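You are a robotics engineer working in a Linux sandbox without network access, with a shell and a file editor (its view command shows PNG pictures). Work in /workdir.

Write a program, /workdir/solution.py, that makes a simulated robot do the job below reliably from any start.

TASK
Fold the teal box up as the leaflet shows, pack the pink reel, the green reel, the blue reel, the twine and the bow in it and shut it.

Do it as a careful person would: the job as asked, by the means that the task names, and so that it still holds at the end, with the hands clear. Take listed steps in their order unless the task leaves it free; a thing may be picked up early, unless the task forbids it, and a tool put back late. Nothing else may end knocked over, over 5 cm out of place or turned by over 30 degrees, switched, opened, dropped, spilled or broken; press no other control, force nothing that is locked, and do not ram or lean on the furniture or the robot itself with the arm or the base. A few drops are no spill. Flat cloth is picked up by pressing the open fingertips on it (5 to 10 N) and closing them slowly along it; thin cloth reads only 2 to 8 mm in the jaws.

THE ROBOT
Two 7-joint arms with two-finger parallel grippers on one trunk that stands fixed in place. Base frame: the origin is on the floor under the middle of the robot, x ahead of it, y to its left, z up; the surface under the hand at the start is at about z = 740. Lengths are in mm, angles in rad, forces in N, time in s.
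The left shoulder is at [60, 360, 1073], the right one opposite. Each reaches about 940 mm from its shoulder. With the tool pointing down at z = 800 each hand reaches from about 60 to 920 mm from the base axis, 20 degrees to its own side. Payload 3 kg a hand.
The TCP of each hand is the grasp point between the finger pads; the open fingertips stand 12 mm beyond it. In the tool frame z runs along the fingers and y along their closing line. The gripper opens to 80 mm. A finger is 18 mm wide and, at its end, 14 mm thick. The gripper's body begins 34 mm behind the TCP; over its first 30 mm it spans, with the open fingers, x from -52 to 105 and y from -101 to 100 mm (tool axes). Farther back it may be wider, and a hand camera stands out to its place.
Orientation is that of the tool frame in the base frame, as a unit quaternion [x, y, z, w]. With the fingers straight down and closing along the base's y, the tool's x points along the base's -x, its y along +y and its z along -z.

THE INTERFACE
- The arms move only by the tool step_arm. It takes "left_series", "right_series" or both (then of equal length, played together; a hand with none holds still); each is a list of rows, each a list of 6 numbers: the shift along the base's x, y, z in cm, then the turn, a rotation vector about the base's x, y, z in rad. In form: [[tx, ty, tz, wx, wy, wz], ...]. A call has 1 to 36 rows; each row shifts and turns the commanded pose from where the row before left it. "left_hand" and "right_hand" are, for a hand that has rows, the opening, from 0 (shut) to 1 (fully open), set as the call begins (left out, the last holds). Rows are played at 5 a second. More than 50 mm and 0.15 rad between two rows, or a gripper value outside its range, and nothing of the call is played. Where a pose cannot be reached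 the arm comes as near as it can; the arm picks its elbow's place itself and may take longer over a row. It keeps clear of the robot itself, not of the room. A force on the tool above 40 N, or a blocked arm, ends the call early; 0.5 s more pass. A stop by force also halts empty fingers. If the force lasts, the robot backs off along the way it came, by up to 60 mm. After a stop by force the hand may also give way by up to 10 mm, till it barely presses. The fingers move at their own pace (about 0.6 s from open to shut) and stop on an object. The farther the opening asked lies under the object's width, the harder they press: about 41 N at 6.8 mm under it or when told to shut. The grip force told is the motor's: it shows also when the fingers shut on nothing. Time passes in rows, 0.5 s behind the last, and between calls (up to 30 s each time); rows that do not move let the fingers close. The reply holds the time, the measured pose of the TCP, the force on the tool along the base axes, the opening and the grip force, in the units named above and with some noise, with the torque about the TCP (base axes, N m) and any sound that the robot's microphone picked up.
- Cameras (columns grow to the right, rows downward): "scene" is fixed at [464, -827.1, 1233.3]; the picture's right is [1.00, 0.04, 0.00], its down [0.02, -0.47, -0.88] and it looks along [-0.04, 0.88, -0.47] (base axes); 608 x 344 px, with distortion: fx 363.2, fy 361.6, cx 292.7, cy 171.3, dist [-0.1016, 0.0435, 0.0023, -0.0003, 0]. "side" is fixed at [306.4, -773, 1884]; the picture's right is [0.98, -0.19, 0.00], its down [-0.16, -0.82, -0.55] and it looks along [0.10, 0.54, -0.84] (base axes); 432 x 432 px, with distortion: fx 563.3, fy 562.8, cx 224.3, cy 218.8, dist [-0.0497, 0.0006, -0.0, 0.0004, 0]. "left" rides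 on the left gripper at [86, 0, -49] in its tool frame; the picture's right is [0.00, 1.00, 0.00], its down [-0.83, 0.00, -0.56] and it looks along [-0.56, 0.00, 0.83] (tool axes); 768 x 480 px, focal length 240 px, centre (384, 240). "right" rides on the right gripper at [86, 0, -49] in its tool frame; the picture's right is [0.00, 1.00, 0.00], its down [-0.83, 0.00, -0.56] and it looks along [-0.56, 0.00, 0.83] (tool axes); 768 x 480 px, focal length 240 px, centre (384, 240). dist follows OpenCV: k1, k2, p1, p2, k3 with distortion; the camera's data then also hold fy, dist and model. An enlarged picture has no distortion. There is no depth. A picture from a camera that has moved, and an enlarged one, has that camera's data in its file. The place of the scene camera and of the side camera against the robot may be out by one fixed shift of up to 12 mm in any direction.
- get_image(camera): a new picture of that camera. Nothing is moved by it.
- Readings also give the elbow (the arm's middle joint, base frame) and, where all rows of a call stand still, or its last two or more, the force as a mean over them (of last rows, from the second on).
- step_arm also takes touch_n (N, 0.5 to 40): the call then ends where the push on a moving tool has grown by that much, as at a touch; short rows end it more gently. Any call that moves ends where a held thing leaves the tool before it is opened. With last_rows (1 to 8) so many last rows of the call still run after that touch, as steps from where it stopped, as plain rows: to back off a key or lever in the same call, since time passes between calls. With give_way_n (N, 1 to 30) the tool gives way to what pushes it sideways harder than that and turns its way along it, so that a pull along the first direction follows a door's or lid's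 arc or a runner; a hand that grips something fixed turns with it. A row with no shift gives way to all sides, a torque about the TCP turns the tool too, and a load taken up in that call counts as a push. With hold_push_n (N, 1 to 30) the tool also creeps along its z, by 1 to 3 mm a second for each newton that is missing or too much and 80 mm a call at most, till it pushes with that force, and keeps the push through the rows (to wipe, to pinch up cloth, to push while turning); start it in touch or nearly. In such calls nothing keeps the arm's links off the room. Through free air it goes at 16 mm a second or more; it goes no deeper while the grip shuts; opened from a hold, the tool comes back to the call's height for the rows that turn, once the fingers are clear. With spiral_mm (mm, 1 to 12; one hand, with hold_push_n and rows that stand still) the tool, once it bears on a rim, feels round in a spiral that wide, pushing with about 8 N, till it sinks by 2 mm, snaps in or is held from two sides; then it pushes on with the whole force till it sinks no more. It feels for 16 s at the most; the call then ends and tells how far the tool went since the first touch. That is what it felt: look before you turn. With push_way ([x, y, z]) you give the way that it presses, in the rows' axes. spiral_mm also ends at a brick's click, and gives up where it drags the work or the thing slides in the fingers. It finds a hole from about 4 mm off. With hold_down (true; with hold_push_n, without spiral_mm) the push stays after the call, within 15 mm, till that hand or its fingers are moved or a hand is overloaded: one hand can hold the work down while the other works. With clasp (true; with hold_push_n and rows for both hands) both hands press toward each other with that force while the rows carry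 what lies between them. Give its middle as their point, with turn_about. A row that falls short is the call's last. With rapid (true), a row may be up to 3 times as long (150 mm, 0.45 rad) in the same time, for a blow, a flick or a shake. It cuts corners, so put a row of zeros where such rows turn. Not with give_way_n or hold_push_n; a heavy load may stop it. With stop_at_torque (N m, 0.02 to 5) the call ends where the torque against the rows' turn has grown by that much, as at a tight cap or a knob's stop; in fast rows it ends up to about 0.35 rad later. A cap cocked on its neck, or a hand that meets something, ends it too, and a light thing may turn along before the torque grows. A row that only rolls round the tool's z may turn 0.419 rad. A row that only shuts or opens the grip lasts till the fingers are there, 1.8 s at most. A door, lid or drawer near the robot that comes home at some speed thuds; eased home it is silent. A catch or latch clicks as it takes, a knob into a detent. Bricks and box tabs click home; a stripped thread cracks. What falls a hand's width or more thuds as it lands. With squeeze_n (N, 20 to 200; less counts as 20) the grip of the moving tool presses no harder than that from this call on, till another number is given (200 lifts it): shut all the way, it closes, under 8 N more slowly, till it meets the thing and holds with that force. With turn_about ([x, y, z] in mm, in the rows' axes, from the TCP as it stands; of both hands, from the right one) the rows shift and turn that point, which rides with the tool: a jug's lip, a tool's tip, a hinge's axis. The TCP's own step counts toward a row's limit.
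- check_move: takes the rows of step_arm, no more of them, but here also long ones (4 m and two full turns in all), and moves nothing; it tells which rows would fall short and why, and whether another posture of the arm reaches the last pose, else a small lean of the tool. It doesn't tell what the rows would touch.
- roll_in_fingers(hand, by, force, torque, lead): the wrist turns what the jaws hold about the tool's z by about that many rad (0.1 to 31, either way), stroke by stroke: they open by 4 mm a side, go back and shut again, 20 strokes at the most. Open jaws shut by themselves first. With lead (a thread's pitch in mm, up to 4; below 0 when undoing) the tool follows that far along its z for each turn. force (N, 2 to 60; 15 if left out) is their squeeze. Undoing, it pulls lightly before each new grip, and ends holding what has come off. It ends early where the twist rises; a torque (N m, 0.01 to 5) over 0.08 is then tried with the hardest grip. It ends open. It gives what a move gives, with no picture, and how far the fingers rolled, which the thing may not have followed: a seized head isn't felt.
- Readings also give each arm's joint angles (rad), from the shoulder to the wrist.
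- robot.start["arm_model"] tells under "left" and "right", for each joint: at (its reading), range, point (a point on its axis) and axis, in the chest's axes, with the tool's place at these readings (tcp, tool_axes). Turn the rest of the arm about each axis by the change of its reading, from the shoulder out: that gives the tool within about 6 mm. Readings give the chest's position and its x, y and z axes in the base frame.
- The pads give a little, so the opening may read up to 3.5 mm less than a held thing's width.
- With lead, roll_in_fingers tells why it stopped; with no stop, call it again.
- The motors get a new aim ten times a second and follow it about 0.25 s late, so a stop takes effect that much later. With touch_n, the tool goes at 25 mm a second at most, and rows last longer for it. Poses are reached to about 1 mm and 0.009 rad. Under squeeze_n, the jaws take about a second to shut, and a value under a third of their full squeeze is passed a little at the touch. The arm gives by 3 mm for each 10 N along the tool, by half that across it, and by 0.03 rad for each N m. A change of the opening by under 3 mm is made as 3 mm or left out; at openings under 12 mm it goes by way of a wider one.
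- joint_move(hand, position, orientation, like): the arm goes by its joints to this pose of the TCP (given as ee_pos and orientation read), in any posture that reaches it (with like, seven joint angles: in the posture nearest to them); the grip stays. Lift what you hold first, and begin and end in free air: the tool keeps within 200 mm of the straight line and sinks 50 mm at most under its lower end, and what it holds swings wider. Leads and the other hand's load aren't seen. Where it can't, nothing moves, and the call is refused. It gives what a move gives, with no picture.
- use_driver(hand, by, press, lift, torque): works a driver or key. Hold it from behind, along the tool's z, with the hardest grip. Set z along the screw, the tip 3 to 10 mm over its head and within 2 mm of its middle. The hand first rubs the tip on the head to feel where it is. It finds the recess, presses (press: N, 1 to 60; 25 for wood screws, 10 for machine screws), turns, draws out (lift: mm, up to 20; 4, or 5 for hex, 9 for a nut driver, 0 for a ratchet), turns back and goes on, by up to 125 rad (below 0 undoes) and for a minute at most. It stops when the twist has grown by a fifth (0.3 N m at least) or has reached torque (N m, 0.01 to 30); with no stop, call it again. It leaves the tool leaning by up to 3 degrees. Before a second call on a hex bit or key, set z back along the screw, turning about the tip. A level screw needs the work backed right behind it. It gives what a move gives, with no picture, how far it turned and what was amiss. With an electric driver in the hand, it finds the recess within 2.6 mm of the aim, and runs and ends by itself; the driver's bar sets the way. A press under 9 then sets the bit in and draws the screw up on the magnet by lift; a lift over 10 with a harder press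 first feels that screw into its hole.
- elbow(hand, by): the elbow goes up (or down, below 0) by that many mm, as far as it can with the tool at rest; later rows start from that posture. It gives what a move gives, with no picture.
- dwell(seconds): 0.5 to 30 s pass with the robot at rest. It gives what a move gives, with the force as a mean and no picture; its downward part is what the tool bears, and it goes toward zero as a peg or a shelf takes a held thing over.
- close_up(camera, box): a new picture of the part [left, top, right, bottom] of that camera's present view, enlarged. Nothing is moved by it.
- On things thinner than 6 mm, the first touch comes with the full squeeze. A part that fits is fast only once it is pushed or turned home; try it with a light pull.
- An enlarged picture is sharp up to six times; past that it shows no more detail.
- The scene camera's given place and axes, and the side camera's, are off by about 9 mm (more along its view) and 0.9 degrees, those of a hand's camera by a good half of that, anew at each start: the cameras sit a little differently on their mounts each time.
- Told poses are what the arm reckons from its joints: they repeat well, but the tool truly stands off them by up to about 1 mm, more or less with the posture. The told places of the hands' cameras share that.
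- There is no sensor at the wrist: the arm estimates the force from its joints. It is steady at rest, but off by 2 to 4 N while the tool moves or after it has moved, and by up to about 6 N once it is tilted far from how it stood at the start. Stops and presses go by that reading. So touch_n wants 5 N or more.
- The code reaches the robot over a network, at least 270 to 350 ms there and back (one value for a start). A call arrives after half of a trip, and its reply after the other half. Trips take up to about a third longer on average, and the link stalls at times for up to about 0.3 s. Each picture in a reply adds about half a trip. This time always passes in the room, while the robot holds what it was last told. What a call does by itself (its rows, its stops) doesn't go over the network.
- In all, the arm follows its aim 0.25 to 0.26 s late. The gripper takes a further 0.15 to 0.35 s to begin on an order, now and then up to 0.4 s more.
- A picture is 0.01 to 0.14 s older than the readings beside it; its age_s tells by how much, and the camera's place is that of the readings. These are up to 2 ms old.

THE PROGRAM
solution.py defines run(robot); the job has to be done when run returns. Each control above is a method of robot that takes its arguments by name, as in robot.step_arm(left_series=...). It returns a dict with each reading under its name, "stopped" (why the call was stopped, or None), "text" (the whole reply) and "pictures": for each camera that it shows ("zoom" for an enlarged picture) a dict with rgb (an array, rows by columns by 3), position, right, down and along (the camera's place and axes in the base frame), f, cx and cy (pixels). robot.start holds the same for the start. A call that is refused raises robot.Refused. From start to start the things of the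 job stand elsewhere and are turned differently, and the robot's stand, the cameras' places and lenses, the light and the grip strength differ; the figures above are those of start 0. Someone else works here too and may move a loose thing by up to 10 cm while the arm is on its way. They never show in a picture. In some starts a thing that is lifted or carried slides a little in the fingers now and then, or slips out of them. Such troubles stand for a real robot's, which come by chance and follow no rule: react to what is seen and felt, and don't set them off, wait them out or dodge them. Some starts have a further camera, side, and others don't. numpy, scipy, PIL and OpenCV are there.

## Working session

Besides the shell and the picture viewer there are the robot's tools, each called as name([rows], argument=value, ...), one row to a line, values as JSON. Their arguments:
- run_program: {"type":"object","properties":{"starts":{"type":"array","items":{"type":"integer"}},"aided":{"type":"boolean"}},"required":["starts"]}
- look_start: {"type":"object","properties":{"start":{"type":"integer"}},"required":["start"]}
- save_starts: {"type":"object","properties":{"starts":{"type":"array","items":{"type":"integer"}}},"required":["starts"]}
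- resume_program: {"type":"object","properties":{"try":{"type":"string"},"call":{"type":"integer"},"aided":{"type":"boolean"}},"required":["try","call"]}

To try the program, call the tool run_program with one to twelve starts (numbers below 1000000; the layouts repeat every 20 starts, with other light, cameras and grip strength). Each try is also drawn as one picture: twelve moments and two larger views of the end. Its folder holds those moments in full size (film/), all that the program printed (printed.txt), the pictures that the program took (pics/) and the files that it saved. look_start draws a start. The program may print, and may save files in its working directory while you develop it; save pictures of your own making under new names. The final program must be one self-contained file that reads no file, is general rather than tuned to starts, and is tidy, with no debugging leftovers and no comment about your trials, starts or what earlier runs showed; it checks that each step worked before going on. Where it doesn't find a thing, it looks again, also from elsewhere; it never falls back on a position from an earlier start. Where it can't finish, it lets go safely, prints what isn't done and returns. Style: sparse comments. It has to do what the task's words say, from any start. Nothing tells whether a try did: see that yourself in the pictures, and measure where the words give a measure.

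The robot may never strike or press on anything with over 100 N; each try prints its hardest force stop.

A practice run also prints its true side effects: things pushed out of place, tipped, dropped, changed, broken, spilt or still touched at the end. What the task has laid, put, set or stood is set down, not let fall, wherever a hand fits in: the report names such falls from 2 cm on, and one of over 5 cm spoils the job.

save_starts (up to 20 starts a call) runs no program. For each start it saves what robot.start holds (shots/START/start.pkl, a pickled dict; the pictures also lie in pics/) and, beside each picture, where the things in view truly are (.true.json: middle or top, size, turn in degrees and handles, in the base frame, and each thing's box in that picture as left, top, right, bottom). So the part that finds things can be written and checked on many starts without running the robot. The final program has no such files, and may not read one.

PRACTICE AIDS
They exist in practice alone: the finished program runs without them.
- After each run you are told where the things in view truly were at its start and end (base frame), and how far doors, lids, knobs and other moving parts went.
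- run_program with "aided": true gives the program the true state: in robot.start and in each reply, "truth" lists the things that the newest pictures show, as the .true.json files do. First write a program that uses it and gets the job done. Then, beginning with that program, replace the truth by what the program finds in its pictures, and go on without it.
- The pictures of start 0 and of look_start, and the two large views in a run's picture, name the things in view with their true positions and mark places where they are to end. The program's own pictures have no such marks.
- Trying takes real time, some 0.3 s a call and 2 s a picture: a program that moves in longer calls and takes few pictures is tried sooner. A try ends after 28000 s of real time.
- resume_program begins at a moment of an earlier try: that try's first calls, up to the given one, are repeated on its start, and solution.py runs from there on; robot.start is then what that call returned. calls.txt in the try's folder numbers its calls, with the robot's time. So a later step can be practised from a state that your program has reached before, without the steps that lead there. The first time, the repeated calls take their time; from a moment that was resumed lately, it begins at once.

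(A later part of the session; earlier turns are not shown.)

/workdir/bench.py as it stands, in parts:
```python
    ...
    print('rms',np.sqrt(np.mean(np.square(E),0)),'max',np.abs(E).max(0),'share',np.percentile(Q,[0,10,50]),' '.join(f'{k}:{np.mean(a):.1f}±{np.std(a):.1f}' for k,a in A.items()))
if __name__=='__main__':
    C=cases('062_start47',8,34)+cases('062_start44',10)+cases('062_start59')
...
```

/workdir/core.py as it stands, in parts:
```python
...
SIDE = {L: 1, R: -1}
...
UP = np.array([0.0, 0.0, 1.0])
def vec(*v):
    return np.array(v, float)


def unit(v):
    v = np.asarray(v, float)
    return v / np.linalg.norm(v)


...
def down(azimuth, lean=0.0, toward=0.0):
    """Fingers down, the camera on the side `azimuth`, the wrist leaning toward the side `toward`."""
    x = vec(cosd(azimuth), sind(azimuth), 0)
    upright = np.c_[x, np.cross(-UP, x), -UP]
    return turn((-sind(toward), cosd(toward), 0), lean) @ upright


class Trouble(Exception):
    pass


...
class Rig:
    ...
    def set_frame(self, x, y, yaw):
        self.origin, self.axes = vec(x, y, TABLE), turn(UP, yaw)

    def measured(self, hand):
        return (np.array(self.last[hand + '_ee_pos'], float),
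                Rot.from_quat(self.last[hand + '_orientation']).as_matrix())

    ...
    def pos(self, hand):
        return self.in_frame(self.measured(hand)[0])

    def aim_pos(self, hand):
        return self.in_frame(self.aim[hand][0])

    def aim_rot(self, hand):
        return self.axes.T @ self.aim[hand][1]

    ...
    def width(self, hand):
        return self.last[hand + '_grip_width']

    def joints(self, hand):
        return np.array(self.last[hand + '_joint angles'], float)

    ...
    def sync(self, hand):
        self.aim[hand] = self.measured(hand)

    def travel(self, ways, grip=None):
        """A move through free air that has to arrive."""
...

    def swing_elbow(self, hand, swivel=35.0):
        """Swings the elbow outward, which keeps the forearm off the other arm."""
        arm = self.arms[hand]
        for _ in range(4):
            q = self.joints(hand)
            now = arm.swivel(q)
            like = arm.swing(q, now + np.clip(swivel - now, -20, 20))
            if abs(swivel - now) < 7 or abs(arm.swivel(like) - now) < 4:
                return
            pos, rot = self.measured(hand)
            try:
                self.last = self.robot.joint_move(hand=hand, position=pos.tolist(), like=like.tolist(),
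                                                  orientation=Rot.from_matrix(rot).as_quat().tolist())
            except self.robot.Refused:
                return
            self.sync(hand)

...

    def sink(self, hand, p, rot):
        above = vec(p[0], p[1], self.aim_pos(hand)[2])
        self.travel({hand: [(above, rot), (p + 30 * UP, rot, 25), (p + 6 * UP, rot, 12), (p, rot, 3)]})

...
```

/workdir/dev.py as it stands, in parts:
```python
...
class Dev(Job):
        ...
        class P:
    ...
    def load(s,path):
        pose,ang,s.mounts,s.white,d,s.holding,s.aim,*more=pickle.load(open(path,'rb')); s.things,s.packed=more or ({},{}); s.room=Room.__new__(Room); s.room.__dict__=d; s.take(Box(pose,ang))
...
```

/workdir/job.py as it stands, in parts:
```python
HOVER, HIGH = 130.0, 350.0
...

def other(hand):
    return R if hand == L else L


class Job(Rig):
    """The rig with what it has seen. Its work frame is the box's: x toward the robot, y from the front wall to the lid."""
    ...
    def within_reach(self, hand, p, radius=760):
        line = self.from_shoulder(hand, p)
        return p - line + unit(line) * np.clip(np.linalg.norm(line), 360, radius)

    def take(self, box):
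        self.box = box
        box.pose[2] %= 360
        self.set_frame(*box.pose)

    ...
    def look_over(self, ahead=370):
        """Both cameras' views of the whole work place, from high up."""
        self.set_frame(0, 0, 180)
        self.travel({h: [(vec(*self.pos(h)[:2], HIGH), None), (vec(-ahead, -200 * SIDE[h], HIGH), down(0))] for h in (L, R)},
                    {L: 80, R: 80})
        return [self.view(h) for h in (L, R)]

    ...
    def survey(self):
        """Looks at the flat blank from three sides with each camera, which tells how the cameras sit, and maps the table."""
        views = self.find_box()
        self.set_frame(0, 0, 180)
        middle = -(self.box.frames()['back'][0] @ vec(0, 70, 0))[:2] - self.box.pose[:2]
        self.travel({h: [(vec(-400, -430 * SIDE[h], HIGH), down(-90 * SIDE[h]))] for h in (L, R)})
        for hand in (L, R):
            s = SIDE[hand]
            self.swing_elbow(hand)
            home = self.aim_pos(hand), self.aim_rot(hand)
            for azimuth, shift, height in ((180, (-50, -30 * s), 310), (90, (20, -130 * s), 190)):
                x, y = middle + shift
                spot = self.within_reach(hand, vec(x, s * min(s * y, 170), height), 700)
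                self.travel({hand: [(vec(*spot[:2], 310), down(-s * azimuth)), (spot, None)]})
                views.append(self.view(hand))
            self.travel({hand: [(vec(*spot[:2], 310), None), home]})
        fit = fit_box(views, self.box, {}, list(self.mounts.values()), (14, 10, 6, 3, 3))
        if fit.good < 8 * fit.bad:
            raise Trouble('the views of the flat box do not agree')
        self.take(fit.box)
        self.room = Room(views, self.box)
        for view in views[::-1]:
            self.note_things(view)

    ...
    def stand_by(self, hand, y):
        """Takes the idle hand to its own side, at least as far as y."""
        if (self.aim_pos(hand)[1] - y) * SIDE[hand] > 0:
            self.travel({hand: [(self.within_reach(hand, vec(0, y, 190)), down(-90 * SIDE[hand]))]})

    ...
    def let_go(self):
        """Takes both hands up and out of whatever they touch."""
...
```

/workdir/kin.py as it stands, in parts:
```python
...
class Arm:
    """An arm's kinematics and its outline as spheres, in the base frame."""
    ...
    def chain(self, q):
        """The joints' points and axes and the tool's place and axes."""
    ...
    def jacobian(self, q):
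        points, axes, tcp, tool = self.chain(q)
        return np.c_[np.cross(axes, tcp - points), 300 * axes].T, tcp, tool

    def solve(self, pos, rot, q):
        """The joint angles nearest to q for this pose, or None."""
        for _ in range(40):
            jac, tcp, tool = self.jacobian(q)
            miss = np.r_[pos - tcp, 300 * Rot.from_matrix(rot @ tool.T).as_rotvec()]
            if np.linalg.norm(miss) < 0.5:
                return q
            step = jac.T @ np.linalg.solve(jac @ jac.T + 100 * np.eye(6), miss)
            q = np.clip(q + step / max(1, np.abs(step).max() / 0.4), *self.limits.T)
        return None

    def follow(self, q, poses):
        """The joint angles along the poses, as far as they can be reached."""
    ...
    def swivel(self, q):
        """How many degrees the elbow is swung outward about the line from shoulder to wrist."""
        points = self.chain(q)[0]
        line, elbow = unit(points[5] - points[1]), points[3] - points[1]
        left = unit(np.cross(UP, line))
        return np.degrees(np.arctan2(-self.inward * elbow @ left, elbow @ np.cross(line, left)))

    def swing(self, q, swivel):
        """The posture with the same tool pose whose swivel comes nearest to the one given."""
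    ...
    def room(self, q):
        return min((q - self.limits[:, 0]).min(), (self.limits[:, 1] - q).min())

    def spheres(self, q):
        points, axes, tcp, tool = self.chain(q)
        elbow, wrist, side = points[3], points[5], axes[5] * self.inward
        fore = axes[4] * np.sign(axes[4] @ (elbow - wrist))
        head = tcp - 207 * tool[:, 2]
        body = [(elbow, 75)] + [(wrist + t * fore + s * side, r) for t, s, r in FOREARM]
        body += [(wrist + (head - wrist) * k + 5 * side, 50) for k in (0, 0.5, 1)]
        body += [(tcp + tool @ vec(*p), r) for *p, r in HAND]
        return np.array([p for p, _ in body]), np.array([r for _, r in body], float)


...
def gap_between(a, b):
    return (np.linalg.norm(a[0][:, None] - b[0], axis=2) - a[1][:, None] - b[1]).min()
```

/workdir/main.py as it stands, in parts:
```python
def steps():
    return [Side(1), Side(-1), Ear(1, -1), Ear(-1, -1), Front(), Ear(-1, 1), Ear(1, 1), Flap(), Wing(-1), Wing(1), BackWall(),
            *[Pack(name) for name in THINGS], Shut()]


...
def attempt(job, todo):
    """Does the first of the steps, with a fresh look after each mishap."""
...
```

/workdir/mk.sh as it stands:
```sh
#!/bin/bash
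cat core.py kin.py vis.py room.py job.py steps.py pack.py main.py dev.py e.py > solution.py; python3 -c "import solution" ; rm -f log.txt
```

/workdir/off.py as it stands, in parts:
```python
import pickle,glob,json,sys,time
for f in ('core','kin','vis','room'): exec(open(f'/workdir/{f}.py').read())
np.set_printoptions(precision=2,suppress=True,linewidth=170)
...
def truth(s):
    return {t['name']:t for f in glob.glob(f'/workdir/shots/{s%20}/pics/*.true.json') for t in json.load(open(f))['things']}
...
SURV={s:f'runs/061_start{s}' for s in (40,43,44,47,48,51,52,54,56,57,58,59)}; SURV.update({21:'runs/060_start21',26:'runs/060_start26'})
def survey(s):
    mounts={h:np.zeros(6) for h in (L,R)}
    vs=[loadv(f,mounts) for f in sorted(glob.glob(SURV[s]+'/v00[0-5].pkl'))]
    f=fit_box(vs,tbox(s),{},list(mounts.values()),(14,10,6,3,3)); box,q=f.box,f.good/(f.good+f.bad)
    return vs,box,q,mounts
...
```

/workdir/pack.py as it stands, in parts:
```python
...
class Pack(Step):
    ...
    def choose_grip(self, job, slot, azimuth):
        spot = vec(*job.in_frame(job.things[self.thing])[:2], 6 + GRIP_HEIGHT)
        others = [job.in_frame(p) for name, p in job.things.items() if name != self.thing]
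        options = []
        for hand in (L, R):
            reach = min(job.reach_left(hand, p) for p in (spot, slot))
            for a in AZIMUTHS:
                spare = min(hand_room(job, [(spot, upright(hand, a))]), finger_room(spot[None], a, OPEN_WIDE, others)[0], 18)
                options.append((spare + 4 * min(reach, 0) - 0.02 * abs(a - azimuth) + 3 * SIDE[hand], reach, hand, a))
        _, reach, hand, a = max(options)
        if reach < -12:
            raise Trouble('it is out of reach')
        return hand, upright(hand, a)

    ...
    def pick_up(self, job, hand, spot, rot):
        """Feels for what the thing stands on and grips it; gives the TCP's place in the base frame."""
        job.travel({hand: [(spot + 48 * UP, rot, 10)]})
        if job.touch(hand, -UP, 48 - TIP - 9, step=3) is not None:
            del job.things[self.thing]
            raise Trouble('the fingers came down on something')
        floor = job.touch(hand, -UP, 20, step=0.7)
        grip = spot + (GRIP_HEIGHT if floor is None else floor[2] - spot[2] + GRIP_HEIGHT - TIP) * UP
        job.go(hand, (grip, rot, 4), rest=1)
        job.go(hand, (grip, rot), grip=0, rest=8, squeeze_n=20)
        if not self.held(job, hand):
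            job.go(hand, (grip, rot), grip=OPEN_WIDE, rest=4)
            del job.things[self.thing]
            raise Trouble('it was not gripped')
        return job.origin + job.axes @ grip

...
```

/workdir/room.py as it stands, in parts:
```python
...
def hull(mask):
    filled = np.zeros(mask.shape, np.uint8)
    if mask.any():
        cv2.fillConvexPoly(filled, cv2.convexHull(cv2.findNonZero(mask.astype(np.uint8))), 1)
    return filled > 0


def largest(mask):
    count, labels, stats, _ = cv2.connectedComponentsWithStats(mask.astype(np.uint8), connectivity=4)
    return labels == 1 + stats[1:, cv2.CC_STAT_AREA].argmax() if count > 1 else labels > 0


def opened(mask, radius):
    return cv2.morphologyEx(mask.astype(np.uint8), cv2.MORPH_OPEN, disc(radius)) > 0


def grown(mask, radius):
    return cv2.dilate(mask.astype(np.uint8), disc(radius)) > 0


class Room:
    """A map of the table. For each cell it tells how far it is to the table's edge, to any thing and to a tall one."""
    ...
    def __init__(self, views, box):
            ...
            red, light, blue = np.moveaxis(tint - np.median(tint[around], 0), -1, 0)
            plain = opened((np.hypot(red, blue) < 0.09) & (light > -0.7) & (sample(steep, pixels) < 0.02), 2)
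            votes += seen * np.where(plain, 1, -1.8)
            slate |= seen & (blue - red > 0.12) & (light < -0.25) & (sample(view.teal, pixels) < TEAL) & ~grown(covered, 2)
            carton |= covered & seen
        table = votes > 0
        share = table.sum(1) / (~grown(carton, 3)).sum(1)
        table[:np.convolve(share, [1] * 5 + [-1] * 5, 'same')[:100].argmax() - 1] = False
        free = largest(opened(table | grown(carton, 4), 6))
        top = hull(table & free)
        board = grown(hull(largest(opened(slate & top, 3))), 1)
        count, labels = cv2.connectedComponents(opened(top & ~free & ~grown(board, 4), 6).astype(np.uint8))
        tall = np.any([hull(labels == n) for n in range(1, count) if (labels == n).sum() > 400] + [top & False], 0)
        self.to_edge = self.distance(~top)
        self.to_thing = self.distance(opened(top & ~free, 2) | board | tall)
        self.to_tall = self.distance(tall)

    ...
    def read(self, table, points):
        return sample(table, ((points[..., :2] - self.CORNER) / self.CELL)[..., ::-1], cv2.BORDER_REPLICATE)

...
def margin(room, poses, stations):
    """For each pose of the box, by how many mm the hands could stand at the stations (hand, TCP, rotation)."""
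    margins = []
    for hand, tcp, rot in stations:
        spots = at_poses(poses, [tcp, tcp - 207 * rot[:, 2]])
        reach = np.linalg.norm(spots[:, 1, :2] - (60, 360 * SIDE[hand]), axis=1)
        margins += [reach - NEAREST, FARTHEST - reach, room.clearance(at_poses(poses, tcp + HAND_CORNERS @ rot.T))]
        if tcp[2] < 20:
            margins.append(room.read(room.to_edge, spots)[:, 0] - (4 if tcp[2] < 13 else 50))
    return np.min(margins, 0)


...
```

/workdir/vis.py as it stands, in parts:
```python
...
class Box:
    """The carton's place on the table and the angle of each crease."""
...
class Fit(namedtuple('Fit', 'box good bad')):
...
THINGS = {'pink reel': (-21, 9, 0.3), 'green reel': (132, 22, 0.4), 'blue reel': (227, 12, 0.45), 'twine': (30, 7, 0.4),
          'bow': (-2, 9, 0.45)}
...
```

View /workdir/pics/m.png

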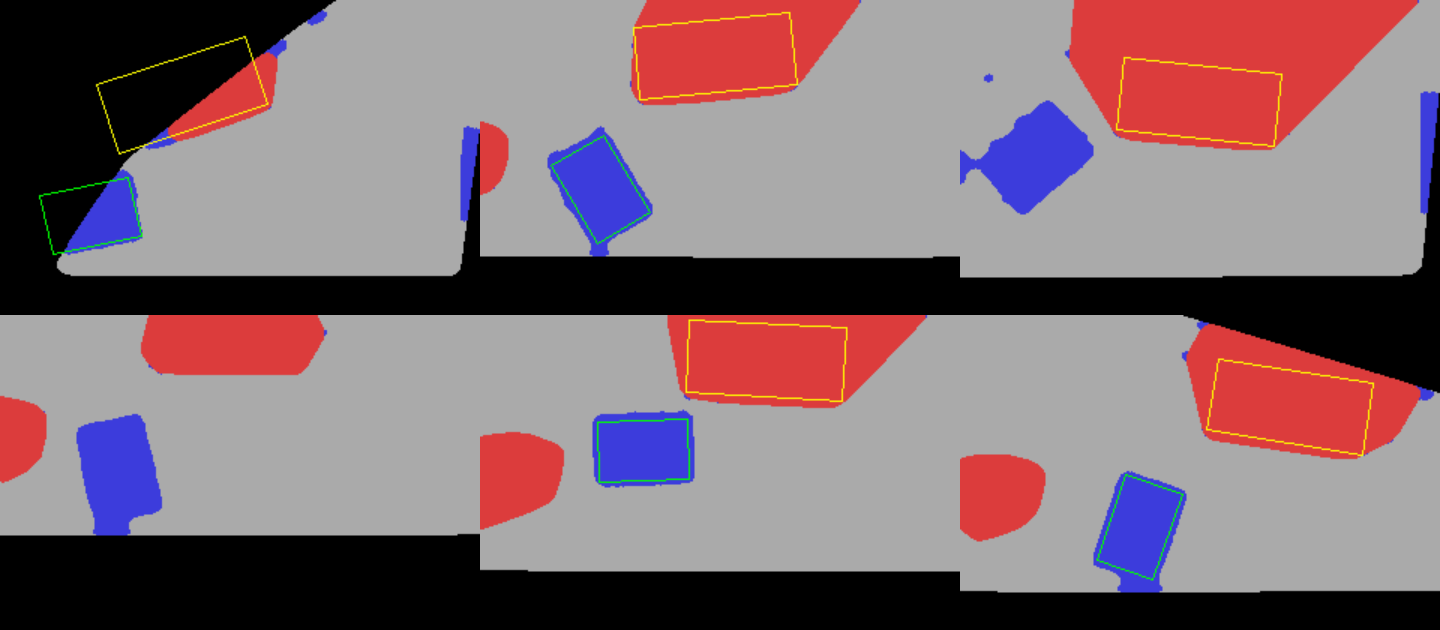

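```bash
cd /workdir && cat t8.py; sed -n 130,136p runs/066_start69/calls.txt | cut -c1-200; awk '$0~/ 30[5-9]\.[0-9] / || $0~/ 31[0-9]\.[0-9] /' runs/066_start69/calls.txt | cut -c1-120 | head; ls runs/066_start69 | head -20
```

```text
exec(open('off.py').read())
ims=[];C={}
for s in SURV:
    vs,box,q,m=survey(s); o=''
    for v in (vs[3],vs[5]):
        d=v.draw(box.faces()); tab=np.median(v.rgb[grown(d,22)&~grown(d,8)&(v.open>0)],0); ins=v.teal[~grown(d==0,4)&(v.open>0)]
        o+=f' | tab{(tab/tab[1])[::2]} t{np.percentile(ins,5):.2f}'
    e=box.pose-tbox(s).pose
    print(s,f'{q:.2f}',e,o); room=Room(vs,box); ims.append(roompic(room,s)); C[s]=(room.__dict__,box.pose,m)
save(ims,5); pickle.dump(C,open('rooms.pkl','wb'))
130 320.8 s step_arm
131 324.1 s step_arm
132 325.6 s joint_move
133 329.2 s step_arm
134 331.3 s joint_move
135 332.7 s dwell
136 333.0 s get_image
121 305.6 s step_arm
122 307.0 s dwell
123 307.3 s get_image
124 310.1 s step_arm
125 311.7 s step_arm
126 313.1 s step_arm
127 314.4 s dwell
128 314.8 s get_image
129 317.8 s step_arm
calls.txt
exc_468.pkl
film
film.png
log.txt
pics
printed.txt
solution.py
state_0.pkl
state_1.pkl
state_2.pkl
state_3.pkl
state_4.pkl
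v000.pkl
v001.pkl
v002.pkl
v003.pkl
v004.pkl
v005.pkl
v006.pkl
```

```bash
cd /workdir && python3 - <<'E'
s=open('room.py').read()
s=s.replace('''        free = largest(opened(table | grown(carton, 4), 6))
        top = hull(table & free)
''','''        free = np.any(patches(opened(table | grown(carton, 4), 6), 1200), 0)
        top = hull(table & free)
''')
s=s.replace('''        count, labels = cv2.connectedComponents(opened(top & ~free & ~grown(board, 4), 6).astype(np.uint8))
        tall = np.any([hull(labels == n) for n in range(1, count) if (labels == n).sum() > 400] + [top & False], 0)
''','''        tall = np.any([hull(patch) for patch in patches(opened(top & ~free & ~grown(board, 4), 6), 400)], 0)
''')
s=s.replace("hull(largest(opened(slate & top, 3)))","hull(max(patches(opened(slate & top, 3), 0), key=np.sum))")
i=s.index('def largest'); j=s.index('def opened')
s=s[:i]+'''def patches(mask, least):
    """The mask's connected parts of more than `least` cells, and an empty one."""
    _, labels, stats, _ = cv2.connectedComponentsWithStats(mask.astype(np.uint8), connectivity=4)
    return [(labels == n) & mask for n, area in enumerate(stats[:, cv2.CC_STAT_AREA]) if n == 0 or area > least]


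'''+s[j:]
open('room.py','w').write(s)
s=open('off.py').read()
s=s.replace("def survey(s):","SURV.update({s:f'runs/066_start{s}' for s in (60,63,65,69,73,79)})\ndef survey(s):")
open('off.py','w').write(s)
E
python3 t8.py | cut -c1-40 | tr '\n' ';'
```

```text
40 0.98 [-0.57  0.62  0.09]  | tab[1.01 ;43 0.97 [-1.21  0.09  0.54]  | tab[1.04 ;44 0.96 [ 1.33 -0.35  0.24]  | tab[1.04 ;47 0.99 [-0.81  0.14  0.6 ]  | tab[1.01 ;48 0.97 [ 0.11 -0.11 -0.34]  | tab[1.03 ;51 0.98 [-0.52 -0.11  0.38]  | tab[1.01 ;52 0.98 [ 0.72 -0.08  0.39]  | tab[1.02 ;54 0.98 [-0.62 -0.58 -0.  ]  | tab[1.02 ;56 0.95 [ 1.89  0.26 -0.12]  | tab[1.02 ;57 0.98 [-0.31 -0.09  0.15]  | tab[1.02 ;58 0.98 [ 0.04 -0.13 -0.53]  | tab[1.   ;59 0.98 [-0.06 -0.3   0.34]  | tab[1.01 ;21 0.98 [ 0.07 -0.02 -0.3 ]  | tab[1.02 ;26 0.97 [-0.75  0.32 -0.03]  | tab[1.02 ;60 0.98 [-1.15  0.25 -0.08]  | tab[1.01 ;63 0.97 [ 0.56 -0.26  0.27]  | tab[1.03 ;65 0.98 [-0.26  0.99  0.28]  | tab[1.02 ;69 0.98 [-0.27  0.24 -0.25]  | tab[1.01 ;73 0.98 [-0.34 -1.32 -0.48]  | tab[1.02 ;79 0.98 [-0.99 -0.53  0.36]  | tab[1.02 ;
```

View /workdir/pics/m.png

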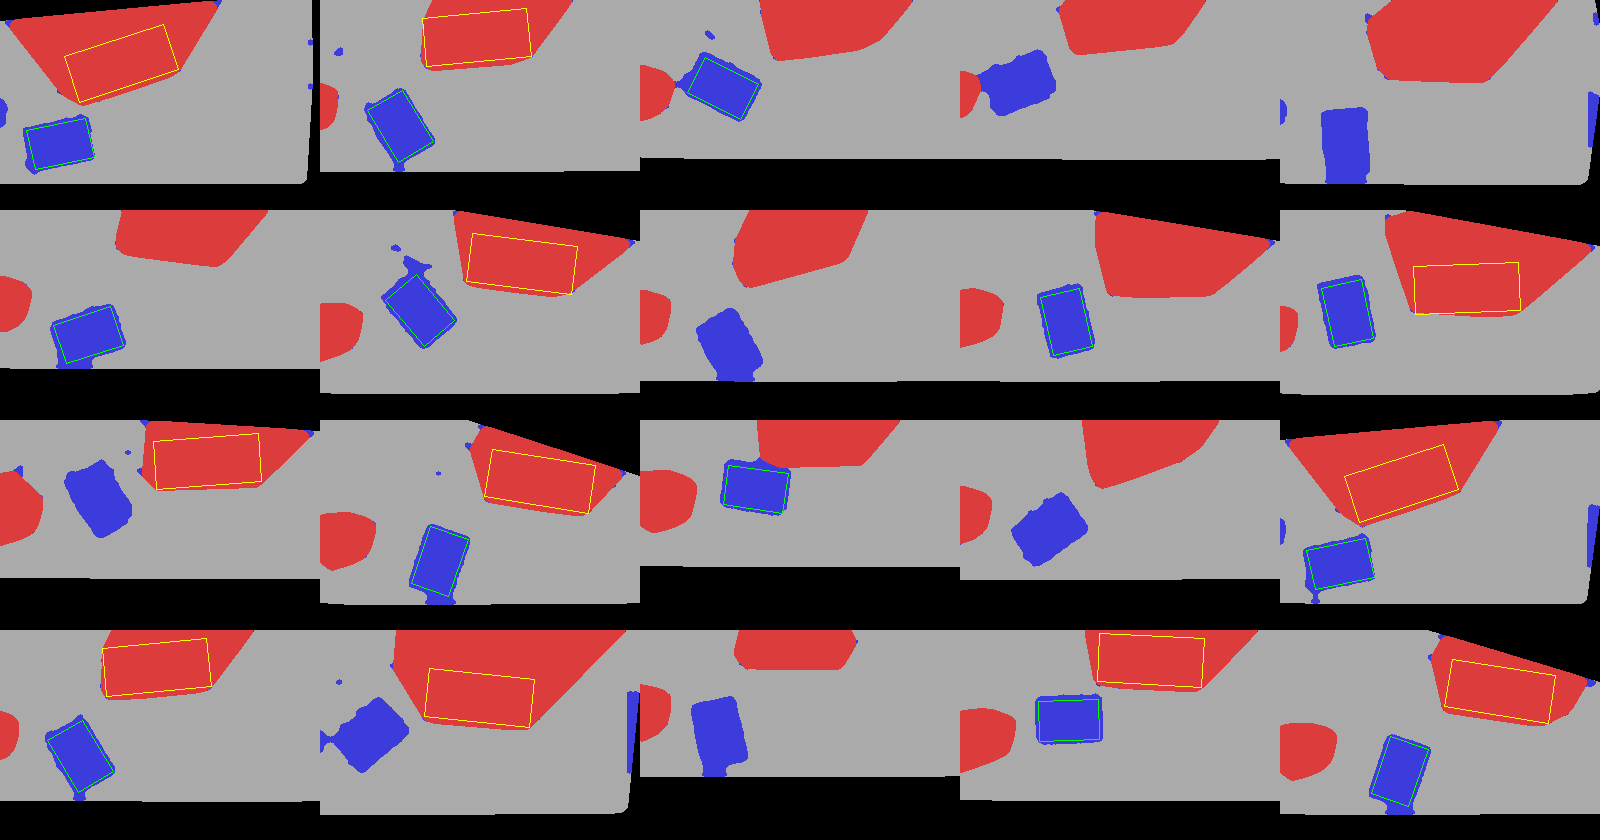

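```bash
cd /workdir && cat > fake.py <<'E'
"""Offline kinematic stand-in: python3 fake.py [seeds] [layouts...]"""
import pickle,glob,json,sys,time,traceback,os
os.environ['OMP_NUM_THREADS']='1'; os.environ['OPENBLAS_NUM_THREADS']='1'
for f in ('core','kin','vis','room','job','steps','pack','main'): exec(compile(open(f'/workdir/{f}.py').read(),f,'exec'))
cv2.setNumThreads(1)
np.set_printoptions(precision=2,suppress=True,linewidth=170)
ROOMS=pickle.load(open('/workdir/rooms.pkl','rb'))
class Robot:
    class Refused(Exception): pass
    def __init__(s,n):
        s.start=pickle.load(open(f'/workdir/shots/{n%20}/start.pkl','rb')); s.arms={h:Arm(s.start,h) for h in (L,R)}
        s.q={h:np.array(s.start[h+'_joint angles']) for h in (L,R)}; s.g={L:80,R:80}; s.t=0; s.sq=False; s.least=(1e9,''); s.tight=(9,'')
    def reply(s,text='click click'):
        r=dict(time=s.t,stopped=None,text=text)
        for h in (L,R):
            _,_,p,rot=s.arms[h].chain(s.q[h]); r.update({h+'_ee_pos':p,h+'_orientation':Rot.from_matrix(rot).as_quat(),h+'_force':[0,0,0],h+'_grip_width':s.g[h],h+'_joint angles':s.q[h]})
        return r
    def watch(s):
        g=gap_between(*[s.arms[h].spheres(s.q[h]) for h in (L,R)]); r=min(s.arms[h].room(s.q[h]) for h in (L,R))
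        if g<s.least[0]: s.least=(g,s.where())
        if r<s.tight[0]: s.tight=(r,s.where())
    def where(s): return s.step+':'+'/'.join([f.name for f in traceback.extract_stack() if f.filename in ('job','steps','pack')][-2:])
    step=''
    def step_arm(s,**a):
        hands=[h for h in (L,R) if h+'_series' in a]; s.sq|='squeeze_n' in a
        pose={h:s.arms[h].chain(s.q[h])[2:] for h in hands}; s.t+=0.9; text='click click'
        for h in hands:
            if h+'_hand' in a: s.g[h]=max(a[h+'_hand']*80,43 if 'squeeze_n' in a else 3)
        for rows in zip(*[a[h+'_series'] for h in hands]):
            s.t+=0.2
            for h,row in zip(hands,rows):
                assert np.linalg.norm(row[:3])<=5 and np.linalg.norm(row[3:])<=0.15
                pose[h]=(pose[h][0]+10*np.array(row[:3]),Rot.from_rotvec(row[3:]).as_matrix()@pose[h][1])
                q=s.arms[h].solve(*pose[h],s.q[h],0.05)
                if q is None: s.fail=(h,s.q[h].copy()); return s.reply('out of reach')
                s.q[h]=q
            s.watch()
        return s.reply()
    def joint_move(s,hand,position,like,orientation):
        s.t+=2; q=s.arms[hand].solve(np.array(position),Rot.from_quat(orientation).as_matrix(),np.array(like),0.05)
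        if q is None: raise s.Refused()
        q0=s.q[hand]
        for k in np.linspace(0,1,8): s.q[hand]=q0+(q-q0)*k; s.watch()
        return s.reply()
    def dwell(s,seconds): s.t+=1; return s.reply()
class Fake(Job):
    def __init__(s,n,seed):
        r=Robot(n); r.start.update(r.reply()); super().__init__(r); s.rng=np.random.default_rng(seed); s.out=[]; s.slides=0
        d,pose,_=ROOMS[n]; s.room=Room.__new__(Room); s.room.__dict__=d; s.box=Box(pose); s.true=pose.copy()
        T={t['name']:t for f in glob.glob(f'/workdir/shots/{n%20}/pics/*.true.json') for t in json.load(open(f))['things']}
        s.real={k:np.array(T[k]['centre'],float) for k in THINGS if k in T}; s.things=dict(s.real)
    def view(s,hand): s.last=s.robot.dwell(0.5); return hand
    def find_box(s): s.look_over(); s.take(Box(s.true,s.box.angles)); return []
    def look(s,hand,*g):
        s.view(hand); s.true=s.true+s.rng.normal(0,1,3)*(.6,.6,.2); s.take(Box(s.true,{**s.box.angles,**(g[0] if g else {})}))
    def sightings(s,view,name,floor): return [s.real[name]] if name in s.real else []
    def touch(s,hand,way,reach,step=0.7,force=6.0):
        why=s.go(hand,(s.aim_pos(hand)+unit(way)*(reach if step>=3 else reach/2),None,5))
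        if why: raise Trouble('touch '+why)
        return None if step>=3 else s.pos(hand)
    def go(s,hand,*way,**o):
        why=super().go(hand,*way,**o)
        if why: s.out.append(f'  go {why} {s.robot.where()} {s.robot.fail}')
        return why
    def slide(s,pose):
        s.slides+=1; s.true=pose+s.rng.normal(0,1,3)*(5,3,1.5); super().slide(pose)
    def recover(s,e):
        s.out.append(f"  ! {s.robot.step} {e} @"+'/'.join(f.name for f in traceback.extract_tb(e.__traceback__)[1:5])+f' {s.box.pose} '+(str(s.robot.fail) if 'sent' in str(e) else '')); super().recover(e)
_sd=Pack.set_down
def set_down(self,job,hand,goal,gap): _sd(self,job,hand,goal,gap); job.real[self.thing]=job.origin+job.axes@goal
Pack.set_down=set_down
def one(arg):
    n,seed=arg; j=Fake(n,seed); res='ok'
    import io,contextlib
    with contextlib.redirect_stdout(io.StringIO()):
        try:
            j.find_box(); j.set_frame(0,0,180); j.travel({h:[(vec(-400,-430*SIDE[h],HIGH),down(-90*SIDE[h]))] for h in (L,R)}); [j.swing_elbow(h) for h in (L,R)]; j.take(j.box)
            todo=[t for t in steps() if not isinstance(t,Pack) or t.thing in j.real]
            for k in range(len(todo)):
                j.robot.step=todo[k].name.replace('the ','')
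                if seed and j.rng.random()<0.3: j.let_go(); j.find_box()
                attempt(j,todo[k:])
            j.let_go()
        except Trouble as e: res=f'FAIL {j.robot.step} {e}'
    return f"{n}/{seed} {res} t{j.robot.t:.0f} slides{j.slides} gap{j.robot.least[0]:.0f}@{j.robot.least[1]} lim{j.robot.tight[0]:.2f}@{j.robot.tight[1]}"+''.join('\n'+o for o in j.out[:3])
if __name__=='__main__':
    import multiprocessing as mp
    seeds=[int(a) for a in sys.argv[1].split(',')]; ns=[int(a) for a in sys.argv[2:]] or list({n%20:n for n in ROOMS}.values())
    with mp.Pool(os.cpu_count()) as P:
        for r in P.imap(one,[(n,s) for n in ns for s in seeds]): print(r,flush=True)
E
sed -i 's/def solve(self, pos, rot, q):/def solve(self, pos, rot, q, within=0.5):/; s/if np.linalg.norm(miss) < 0.5:/if np.linalg.norm(miss) < within:/' kin.py; nproc; time python3 fake.py 0 69 65 2>&1 | cut -c1-220
```

```text
2
69/0 FAIL near side an arm did not get where it was sent t184 slides1 gap59@near side:recover/look_over lim0.00@near side:do/fold_up
  ! near side an arm did not get where it was sent @do/fold_up/hover/travel [ 573.47 -110.15  175.89] ('left', array([ 2.86, -0.49, -2.06,  2.27, -0.67,  0.74, -0.24]))
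  ! near side an arm did not get where it was sent @do/fold_up/hover/travel [ 572.71 -110.52  175.9 ] ('left', array([ 2.86, -0.49, -2.06,  2.27, -0.67,  0.74, -0.24]))
  ! near side an arm did not get where it was sent @do/fold_up/hover/travel [ 571.32 -110.65  175.65] ('left', array([ 2.86, -0.49, -2.06,  2.28, -0.66,  0.74, -0.24]))
65/0 FAIL front wall an arm did not get where it was sent t438 slides2 gap3@near front ear:hold/release lim0.00@far side:slide/look_over
  ! front wall an arm did not get where it was sent @do/lift/hover/travel [ 412.09 -382.43  202.72] ('left', array([ 2.86, -0.32, -1.9 ,  2.29, -0.43,  0.79, -0.61]))
  ! front wall an arm did not get where it was sent @do/lift/hover/travel [ 413.17 -381.64  202.79] ('left', array([ 2.86, -0.32, -1.9 ,  2.29, -0.43,  0.79, -0.61]))
  ! front wall an arm did not get where it was sent @do/lift/hover/travel [ 412.44 -381.65  202.92] ('left', array([ 2.86, -0.32, -1.9 ,  2.3 , -0.43,  0.79, -0.61]))
real	0m3.084s
user	0m3.924s
sys	0m0.719s
```

```bash
cd /workdir && python3 - <<'E'
import json,glob,numpy as np
for n in range(20):
    T={t['name']:t for f in glob.glob(f'/workdir/shots/{n}/pics/*.true.json') for t in json.load(open(f))['things']}
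    P=np.array([T[k]['centre'][:2] for k in ('pink reel','green reel','blue reel','twine','bow') if k in T])
    print(n,len(P),'L',np.sort(np.hypot(*(P-(60,360)).T)).round().astype(int),'R',np.sort(np.hypot(*(P-(60,-360)).T)).round().astype(int))
import pickle
S=pickle.load(open('shots/0/start.pkl','rb')); print(S['arm_model']['left']['range'])
E
```

```text
0 5 L [296 326 374 385 417] R [638 702 724 769 786]
1 5 L [669 695 738 757 785] R [715 754 771 803 858]
2 5 L [527 562 610 646 693] R [684 716 748 773 805]
3 5 L [372 423 463 483 511] R [640 645 715 724 791]
4 5 L [551 560 582 634 648] R [699 768 779 846 860]
5 5 L [420 482 508 551 567] R [788 800 821 873 888]
6 5 L [435 508 516 583 584] R [660 671 692 744 759]
7 5 L [525 565 615 615 655] R [799 832 872 889 922]
8 5 L [285 358 364 431 445] R [652 698 703 742 791]
9 5 L [447 521 526 596 598] R [704 720 775 785 853]
10 5 L [410 477 495 550 558] R [704 719 745 789 808]
11 5 L [385 441 474 505 528] R [599 643 689 694 732]
12 5 L [525 563 585 614 653] R [624 670 708 754 793]
13 5 L [577 620 634 667 709] R [661 708 712 751 802]
14 5 L [357 401 447 455 490] R [591 591 663 669 739]
15 5 L [517 523 593 604 670] R [737 748 815 821 835]
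16 5 L [491 521 556 577 639] R [566 639 645 715 716]
17 5 L [472 473 545 552 621] R [706 772 790 842 854]
18 5 L [572 620 663 675 710] R [691 724 774 808 857]
19 5 L [428 430 501 510 577] R [473 502 544 561 593]
[[-2.86234, 2.86234], [-1.72788, 1.72788], [-2.86234, 2.86234], [0.10472, 3.03687], [-2.86234, 2.86234], [-0.57596, 3.12414], [-3.64774, 2.07694]]
```

```bash
cd /workdir && cat > t12.py <<'E'
exec(open('off.py').read())
S=pickle.load(open('shots/8/start.pkl','rb')); a=Arm(S,L); q=np.array(S['left_joint angles'])
for r in (320,296,285,270,250):
  for z in (765,800,860):
    qq=a.solve(vec(60+r,360,z),down(90),q); print(r,z,None if qq is None else qq.round(2))
T=truth(8); print({k:T[k]['centre'] for k in THINGS})
E
python3 t12.py
cat > e.py <<'E'
def main(g):
    g.set_frame(0,0,0)
    for x,y in ((345,350),(335,300),(325,360)):
        for az in (90,135,180,45,0):
            g.travel({L:[(vec(x+40,y,170),down(az))]},{L:68})
            rows=[[-4,0,0,0,0,0]]+[[0,0,-2.9,0,0,0]]*5
            t=g.robot.check_move(left_series=rows)['text']; print(x,y,az,t[:160].replace('\n',' '))
E
./mk.sh
```

```text
320 765 [ 0.    0.26  0.    2.91  0.03 -0.03 -1.59]
320 800 [ 0.04  0.09 -0.03  2.95  0.03  0.1  -1.59]
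320 860 [ 0.06 -0.19 -0.07  2.98 -0.04  0.35 -1.54]
296 765 [ 0.    0.24  0.01  2.98  0.05 -0.07 -1.61]
296 800 [ 0.06  0.05 -0.05  3.02  0.03  0.07 -1.59]
296 860 None
285 765 [-0.    0.23  0.01  3.01  0.04 -0.1  -1.6 ]
285 800 None
285 860 None
270 765 None
270 800 None
270 860 None
250 765 None
250 800 None
250 860 None
{'pink reel': [501.0, 297.0, 757.0], 'green reel': [466.0, 214.0, 757.0], 'blue reel': [417.0, 290.0, 757.0], 'twine': [383.0, 206.0, 757.0], 'bow': [334.0, 282.0, 757.0]}
```

run_program(starts=[8], aided=true)

```text
start 8: the program ran to its end; ended at 54 s after 30 calls; force stops 0; side effects: none; picture: runs/067_start8/film.png
truly, at the start (base frame, mm): teal box middle [421.0, -28.0, 741.0], turned -175.0 degrees; pink reel middle [501.0, 297.0, 757.0], turned 95.0 degrees; teal box inside top [421.0, -29.0, 743.0], turned -175.0 degrees; green reel middle [466.0, 214.0, 757.0], turned 95.0 degrees; blue reel middle [417.0, 290.0, 757.0], turned 95.0 degrees; twine middle [383.0, 206.0, 757.0], turned 95.0 degrees; bow middle [334.0, 282.0, 757.0], turned 95.0 degrees; teal box left front ear middle [521.0, 88.0, 741.0], turned to -0.0 degrees (shut 90.0, open 0.0); teal box front wall middle [412.0, 77.0, 741.0], turned to -0.0 degrees (shut 90.0, open 0.0); teal box left side middle [530.0, -19.0, 741.0], turned to 0.0 degrees (shut 90.0, open 0.0); teal box wall top middle [410.0, 104.0, 741.0], turned to -0.0 degrees (shut 90.0, open 0.0); teal box inner wall middle [407.0, 130.0, 741.0], turned to 0.0 degrees (shut 90.0, open 0.0); yellow t-shirt middle [502.0, 609.0, 770.0], its own corners (two of the hem, then the upper outer ends) [[471.0, 596.0, 751.0], [496.0, 592.0, 741.0], [561.0, 524.0, 741.0], [478.0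, 709.0, 742.0]], the middle of its top edge [547.0, 626.0, 742.0], 22% lying open; teal box left back ear middle [539.0, -123.0, 741.0], turned to 0.0 degrees (shut 90.0, open 0.0); teal box right front ear middle [302.0, 70.0, 741.0], turned to -0.0 degrees (shut 90.0, open 0.0); teal box back wall middle [429.0, -133.0, 741.0], turned to -0.0 degrees (shut 90.0, open 0.0)
truly, at the end (base frame, mm): teal box middle [421.0, -28.0, 741.0], turned -175.0 degrees; pink reel middle [501.0, 297.0, 757.0], turned 95.0 degrees; teal box inside top [421.0, -29.0, 743.0], turned -175.0 degrees; green reel middle [466.0, 214.0, 757.0], turned 95.0 degrees; blue reel middle [417.0, 290.0, 757.0], turned 95.0 degrees; twine middle [383.0, 206.0, 757.0], turned 95.0 degrees; bow middle [334.0, 282.0, 757.0], turned 95.0 degrees; gift wrap work board middle [421.0, 250.0, 744.0], turned 95.0 degrees; teal box left front ear middle [521.0, 88.0, 741.0], turned to -0.0 degrees (shut 90.0, open 0.0); teal box front wall middle [412.0, 77.0, 741.0], turned to -0.0 degrees (shut 90.0, open 0.0); teal box left side middle [530.0, -19.0, 741.0], turned to 0.0 degrees (shut 90.0, open 0.0); teal box wall top middle [410.0, 104.0, 741.0], turned to -0.0 degrees (shut 90.0, open 0.0); teal box inner wall middle [407.0, 130.0, 741.0], turned to 0.0 degrees (shut 90.0, open 0.0); teal box left back ear middle [539.0, -123.0, 741.0], turned to 0.0 degrees (shut 90.0, open 0.0); teal box right front ear middle [302.0, 70.0, 741.0], turned to -0.0 degrees (shut 90.0, open 0.0); teal box back wall middle [429.0, -133.0, 741.0], turned to -0.0 degrees (shut 90.0, open 0.0)
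truly, parts that move: teal box left front ear turns from 90 (shut) to 0 (open) degrees: -0 at the start, -0 to -0 on the way, -0 at the end; teal box front wall turns from 90 (shut) to 0 (open) degrees: -0 at the start, -0 to -0 on the way, -0 at the end; teal box left side turns from 90 (shut) to 0 (open) degrees: 0 at the start, 0 to 0 on the way, 0 at the end; teal box wall top turns from 90 (shut) to 0 (open) degrees: -0 at the start, -0 to -0 on the way, -0 at the end; teal box inner wall turns from 90 (shut) to 0 (open) degrees: 0 at the start, 0 to 0 on the way, 0 at the end; teal box left back ear turns from 90 (shut) to 0 (open) degrees: 0 at the start, 0 to 0 on the way, 0 at the end; teal box right front ear turns from 90 (shut) to 0 (open) degrees: -0 at the start, -0 to -0 on the way, -0 at the end; teal box back wall turns from 90 (shut) to 0 (open) degrees: -0 at the start, -0 to -0 on the way, -0 at the end
345 350 90 every row is in reach
345 350 135 every row is in reach
345 350 180 every row is in reach
345 350 45 every row is in reach
345 350 0 left hand would fall short: row 5, 6 (row 5: the arm would meet the robot's body; short by 20.0 mm and 0.0 rad; another posture of the arm reaches the last pose
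335 300 90 every row is in reach
335 300 135 every row is in reach
335 300 180 every row is in reach
335 300 45 every row is in reach
335 300 0 left hand would fall short: row 6 (row 6: joint 3, 7 at its end (1 is at the shoulder); short by 19.0 mm and 0.0 rad; another posture of the arm reaches the las
325 360 90 every row is in reach
325 360 135 every row is in reach
325 360 180 every row is in reach
325 360 45 every row is in reach
325 360 0 left hand would fall short: row 1, 2, 3, 4, 5, 6 (row 1: the arm would meet the robot's body; short by 6.0 mm and 0.0 rad; another posture of the arm reaches th
DONE t54
```

```bash
cd /workdir && python3 - <<'E'
s=open('kin.py').read()
old=s[s.index("        for _ in range(40):\n            jac, tcp, tool"):s.index("        return None\n\n    def follow")]
s=s.replace(old,'''        free = np.ones(7)
        for _ in range(40):
            jac, tcp, tool = self.jacobian(q)
            miss = np.r_[pos - tcp, 300 * Rot.from_matrix(rot @ tool.T).as_rotvec()]
            if np.linalg.norm(miss) < within:
                return q
            jac *= free
            step = jac.T @ np.linalg.solve(jac @ jac.T + 100 * np.eye(6), miss)
            wanted = q + step / max(1, np.abs(step).max() / 0.4)
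            q = np.clip(wanted, *self.limits.T)
            free[q != wanted] = 0
''')
s=s.replace("body = [(elbow, 75)] + [(wrist","body = [(points[1] - z * UP, 90) for z in (0, 120, 240)] + [((points[1] + elbow) / 2, 70), (elbow, 75)]\n        body += [(wrist")
open('kin.py','w').write(s)

s=open('core.py').read()
old=s[s.index("    def swing_elbow"):s.index("    def sink")]
s=s.replace(old,'''    def swing_elbow(self, hand, swivel):
        """Swings the elbow outward by so many degrees, which keeps the forearm off the other arm."""
        arm = self.arms[hand]
        for _ in range(4):
            q = self.joints(hand)
            now = arm.swivel(q)
            like = arm.swing(q, now + np.clip(swivel - now, -20, 20))
            if abs(swivel - now) < 7 or abs(arm.swivel(like) - now) < 4:
                return
            pos, rot = self.measured(hand)
            try:
                self.last = self.robot.joint_move(hand=hand, position=pos.tolist(), like=like.tolist(),
                                                  orientation=Rot.from_matrix(rot).as_quat().tolist())
            except self.robot.Refused:
                return
            self.sync(hand)

    def prospect(self, hand, way, before, after):
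        """How freely the arm would pass along the way, with its elbow swung so before and after it."""
        arm, poses = self.arms[hand], self.rows(hand, way)
        path = [arm.swing(self.joints(hand), before)]
        path += arm.follow(path[0], poses)
        missed = 1 + len(poses) - len(path)
        path.append(arm.swing(path[-1], after))
        body = self.arms[other(hand)].spheres(self.joints(other(hand)))
        gap = min(gap_between(arm.spheres(q), body) for q in path)
        twisted = max(abs(path[-1][2]) - 1.8, 0)
        return min(gap, 15) + 80 * min(*map(arm.room, path), 0.2) - 20 * twisted - 30 * missed

    def transit(self, hand, way, grip=None, swivel=0.0):
        """A long move through free air, begun in the posture that suits it best."""
        now = self.arms[hand].swivel(self.joints(hand))
        self.swing_elbow(hand, max((now, 35, 0, 18, 50), key=lambda before: self.prospect(hand, way, before, swivel)
                                   - 0.04 * (abs(before - now) + abs(before - swivel))))
        self.travel({hand: way}, None if grip is None else {hand: grip})
        self.swing_elbow(hand, swivel)

    def hover(self, hand, p, rot, grip, height):
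        """Goes over the place at a safe height, with room for the other arm."""
        self.transit(hand, [(vec(p[0], p[1], height), rot)], grip, 35)

''')
s=s.replace('''class Trouble(Exception):''','''def other(hand):
    return R if hand == L else L


class Trouble(Exception):''')
open('core.py','w').write(s)

s=open('job.py').read()
s=s.replace('''def other(hand):
    return R if hand == L else L


''','')
old=s[s.index("        self.travel({h: [(vec(*self.pos(h)[:2], HIGH), None), (vec(-ahead"):s.index("        return [self.view(h) for h in (L, R)]")]
s=s.replace(old,'''        for hand in sorted((L, R), key=lambda h: -self.pos(h)[1] * SIDE[h]):
            start = self.within_reach(hand, vec(*self.pos(hand)[:2], HIGH), 720)
            self.transit(hand, [(start, None), (vec(-ahead, -200 * SIDE[hand], HIGH), down(0))], 80)
''')
old=s[s.index("        for hand in (L, R):\n            s = SIDE[hand]\n            self.swing_elbow(hand)"):s.index("        fit = fit_box(views, self.box, {}, list")]
s=s.replace(old,'''        for hand in (L, R):
            s, home = SIDE[hand], (self.aim_pos(hand), self.aim_rot(hand))
            for azimuth, shift, height in ((180, (-50, -30 * s), 310), (90, (20, -130 * s), 190)):
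                x, y = middle + shift
                spot = self.within_reach(hand, vec(x, s * min(s * y, 170), height), 700)
                self.transit(hand, [(vec(*spot[:2], 310), down(-s * azimuth)), (spot, None)])
                views.append(self.view(hand))
            self.transit(hand, [(vec(*spot[:2], 310), None), home])
''')
s=s.replace("self.travel({hand: [(self.within_reach(hand, vec(0, y, 190)), down(-90 * SIDE[hand]))]})","self.transit(hand, [(self.within_reach(hand, vec(0, y, 190)), down(-90 * SIDE[hand]))], swivel=20)")
open('job.py','w').write(s)

s=open('room.py').read()
s=s.replace("        if tcp[2] < 20:\n","        margins.append(np.linalg.norm(spots[..., :2] - (60, -360 * SIDE[hand]), axis=2).min(1) - 230)\n        if tcp[2] < 20:\n")
open('room.py','w').write(s)

s=open('fake.py').read()
s=s.replace("""j.find_box(); j.set_frame(0,0,180); j.travel({h:[(vec(-400,-430*SIDE[h],HIGH),down(-90*SIDE[h]))] for h in (L,R)}); [j.swing_elbow(h) for h in (L,R)]; j.take(j.box)""","""j.robot.step='survey'; CUR[:]=[j]; j.survey()""")
s=s.replace("def one(arg):","""CUR=[]
def fit_box(views,box,*a,**k): return Fit(box,100,0)
class Room(Room):
    def __init__(s,*a): s.__dict__=CUR[0].room.__dict__
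def one(arg):""").replace("s.look_over(); s.take(Box(s.true,s.box.angles)); return []","s.look_over(); s.take(Box(s.true,s.box.angles)); return []")
open('fake.py','w').write(s)
E
time python3 fake.py 0 2>&1 | cut -c1-200
```

```text
60/0 FAIL packing pink reel the arms would run into each other t897 slides2 gap8@front wall:do/lock lim0.03@packing pink reel:recover/look_over
  ! packing pink reel the arms would run into each other @do/approach/travel/move [ 509.36 -110.01  187.41] 
  ! packing pink reel the arms would run into each other @do/approach/travel/move [ 509.36 -110.01  187.41] 
  ! packing pink reel the arms would run into each other @do/approach/travel/move [ 509.36 -110.01  187.41] 
63/0 ok t1082 slides2 gap8@front wall:do/lock lim0.05@near back ear:slide/look_over
44/0 ok t1055 slides2 gap8@front wall:do/lock lim0.12@near back ear:do/come_down
47/0 ok t1005 slides1 gap8@front wall:do/lock lim0.19@near wing:do/fold_up
48/0 ok t1218 slides3 gap8@front wall:do/lock lim0.00@near side:fold_up/grip_edge
  go out of reach back wall:do ('right', array([ 2.86, -1.06, -1.67,  1.79, -1.19,  1.97, -1.75]))
  go out of reach back wall:do ('right', array([ 2.86, -1.06, -1.67,  1.79, -1.19,  1.97, -1.75]))
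  go out of reach back wall:do ('right', array([ 2.86, -1.06, -1.67,  1.79, -1.19,  1.97, -1.75]))
51/0 ok t1088 slides2 gap8@front wall:do/lock lim0.16@near back ear:do/come_down
52/0 ok t1198 slides4 gap8@front wall:do/lock lim0.00@near wing:slide/look_over
54/0 ok t1071 slides2 gap8@front wall:do/lock lim0.17@near wing:do/fold_up
56/0 ok t1286 slides6 gap7@front wall:do/lock lim0.00@near wing:slide/look_over
57/0 ok t1218 slides5 gap7@front wall:do/lock lim0.00@far side:slide/look_over
  ! near front ear the arms would run into each other @make_room/slide/slide/come_down [ 391.96 -109.99  188.93] 
  ! near wing the arms would run into each other @make_room/slide/slide/come_down [ 428.96 -240.68  195.59] 
58/0 ok t1219 slides4 gap8@front wall:do/lock lim0.00@near back ear:slide/look_over
79/0 ok t1282 slides6 gap7@front wall:do/lock lim0.00@near back ear:slide/look_over
21/0 ok t1275 slides4 gap5@front wall:do/lock lim0.00@packing green reel:do/approach
  go out of reach packing green reel:do/carry ('left', array([ 2.86, -1.56, -1.68,  1.42, -1.54,  1.46, -1.13]))
  ! packing green reel it slipped out of the fingers @do/carry [ 528.65 -147.25  184.71] 
26/0 ok t1059 slides2 gap5@near front ear:hold/release lim0.18@near wing:do/fold_up
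65/0 ok t1221 slides4 gap5@front wall:do/lock lim0.00@far front ear:recover/look_over
  ! far front ear the arms would run into each other @make_room/slide/slide/come_down [382.31 -29.43 175.69] 
  go out of reach back wall:do ('right', array([ 2.86, -0.92, -1.77,  1.82, -1.07,  1.84, -1.78]))
  go out of reach back wall:do ('right', array([ 2.86, -0.92, -1.77,  1.82, -1.07,  1.84, -1.78]))
69/0 ok t1015 slides1 gap8@front wall:do/lock lim0.11@survey:survey
73/0 ok t1187 slides4 gap8@front wall:do/lock lim0.00@near back ear:do
real	1m34.746s
user	2m44.533s
sys	0m12.108s
```

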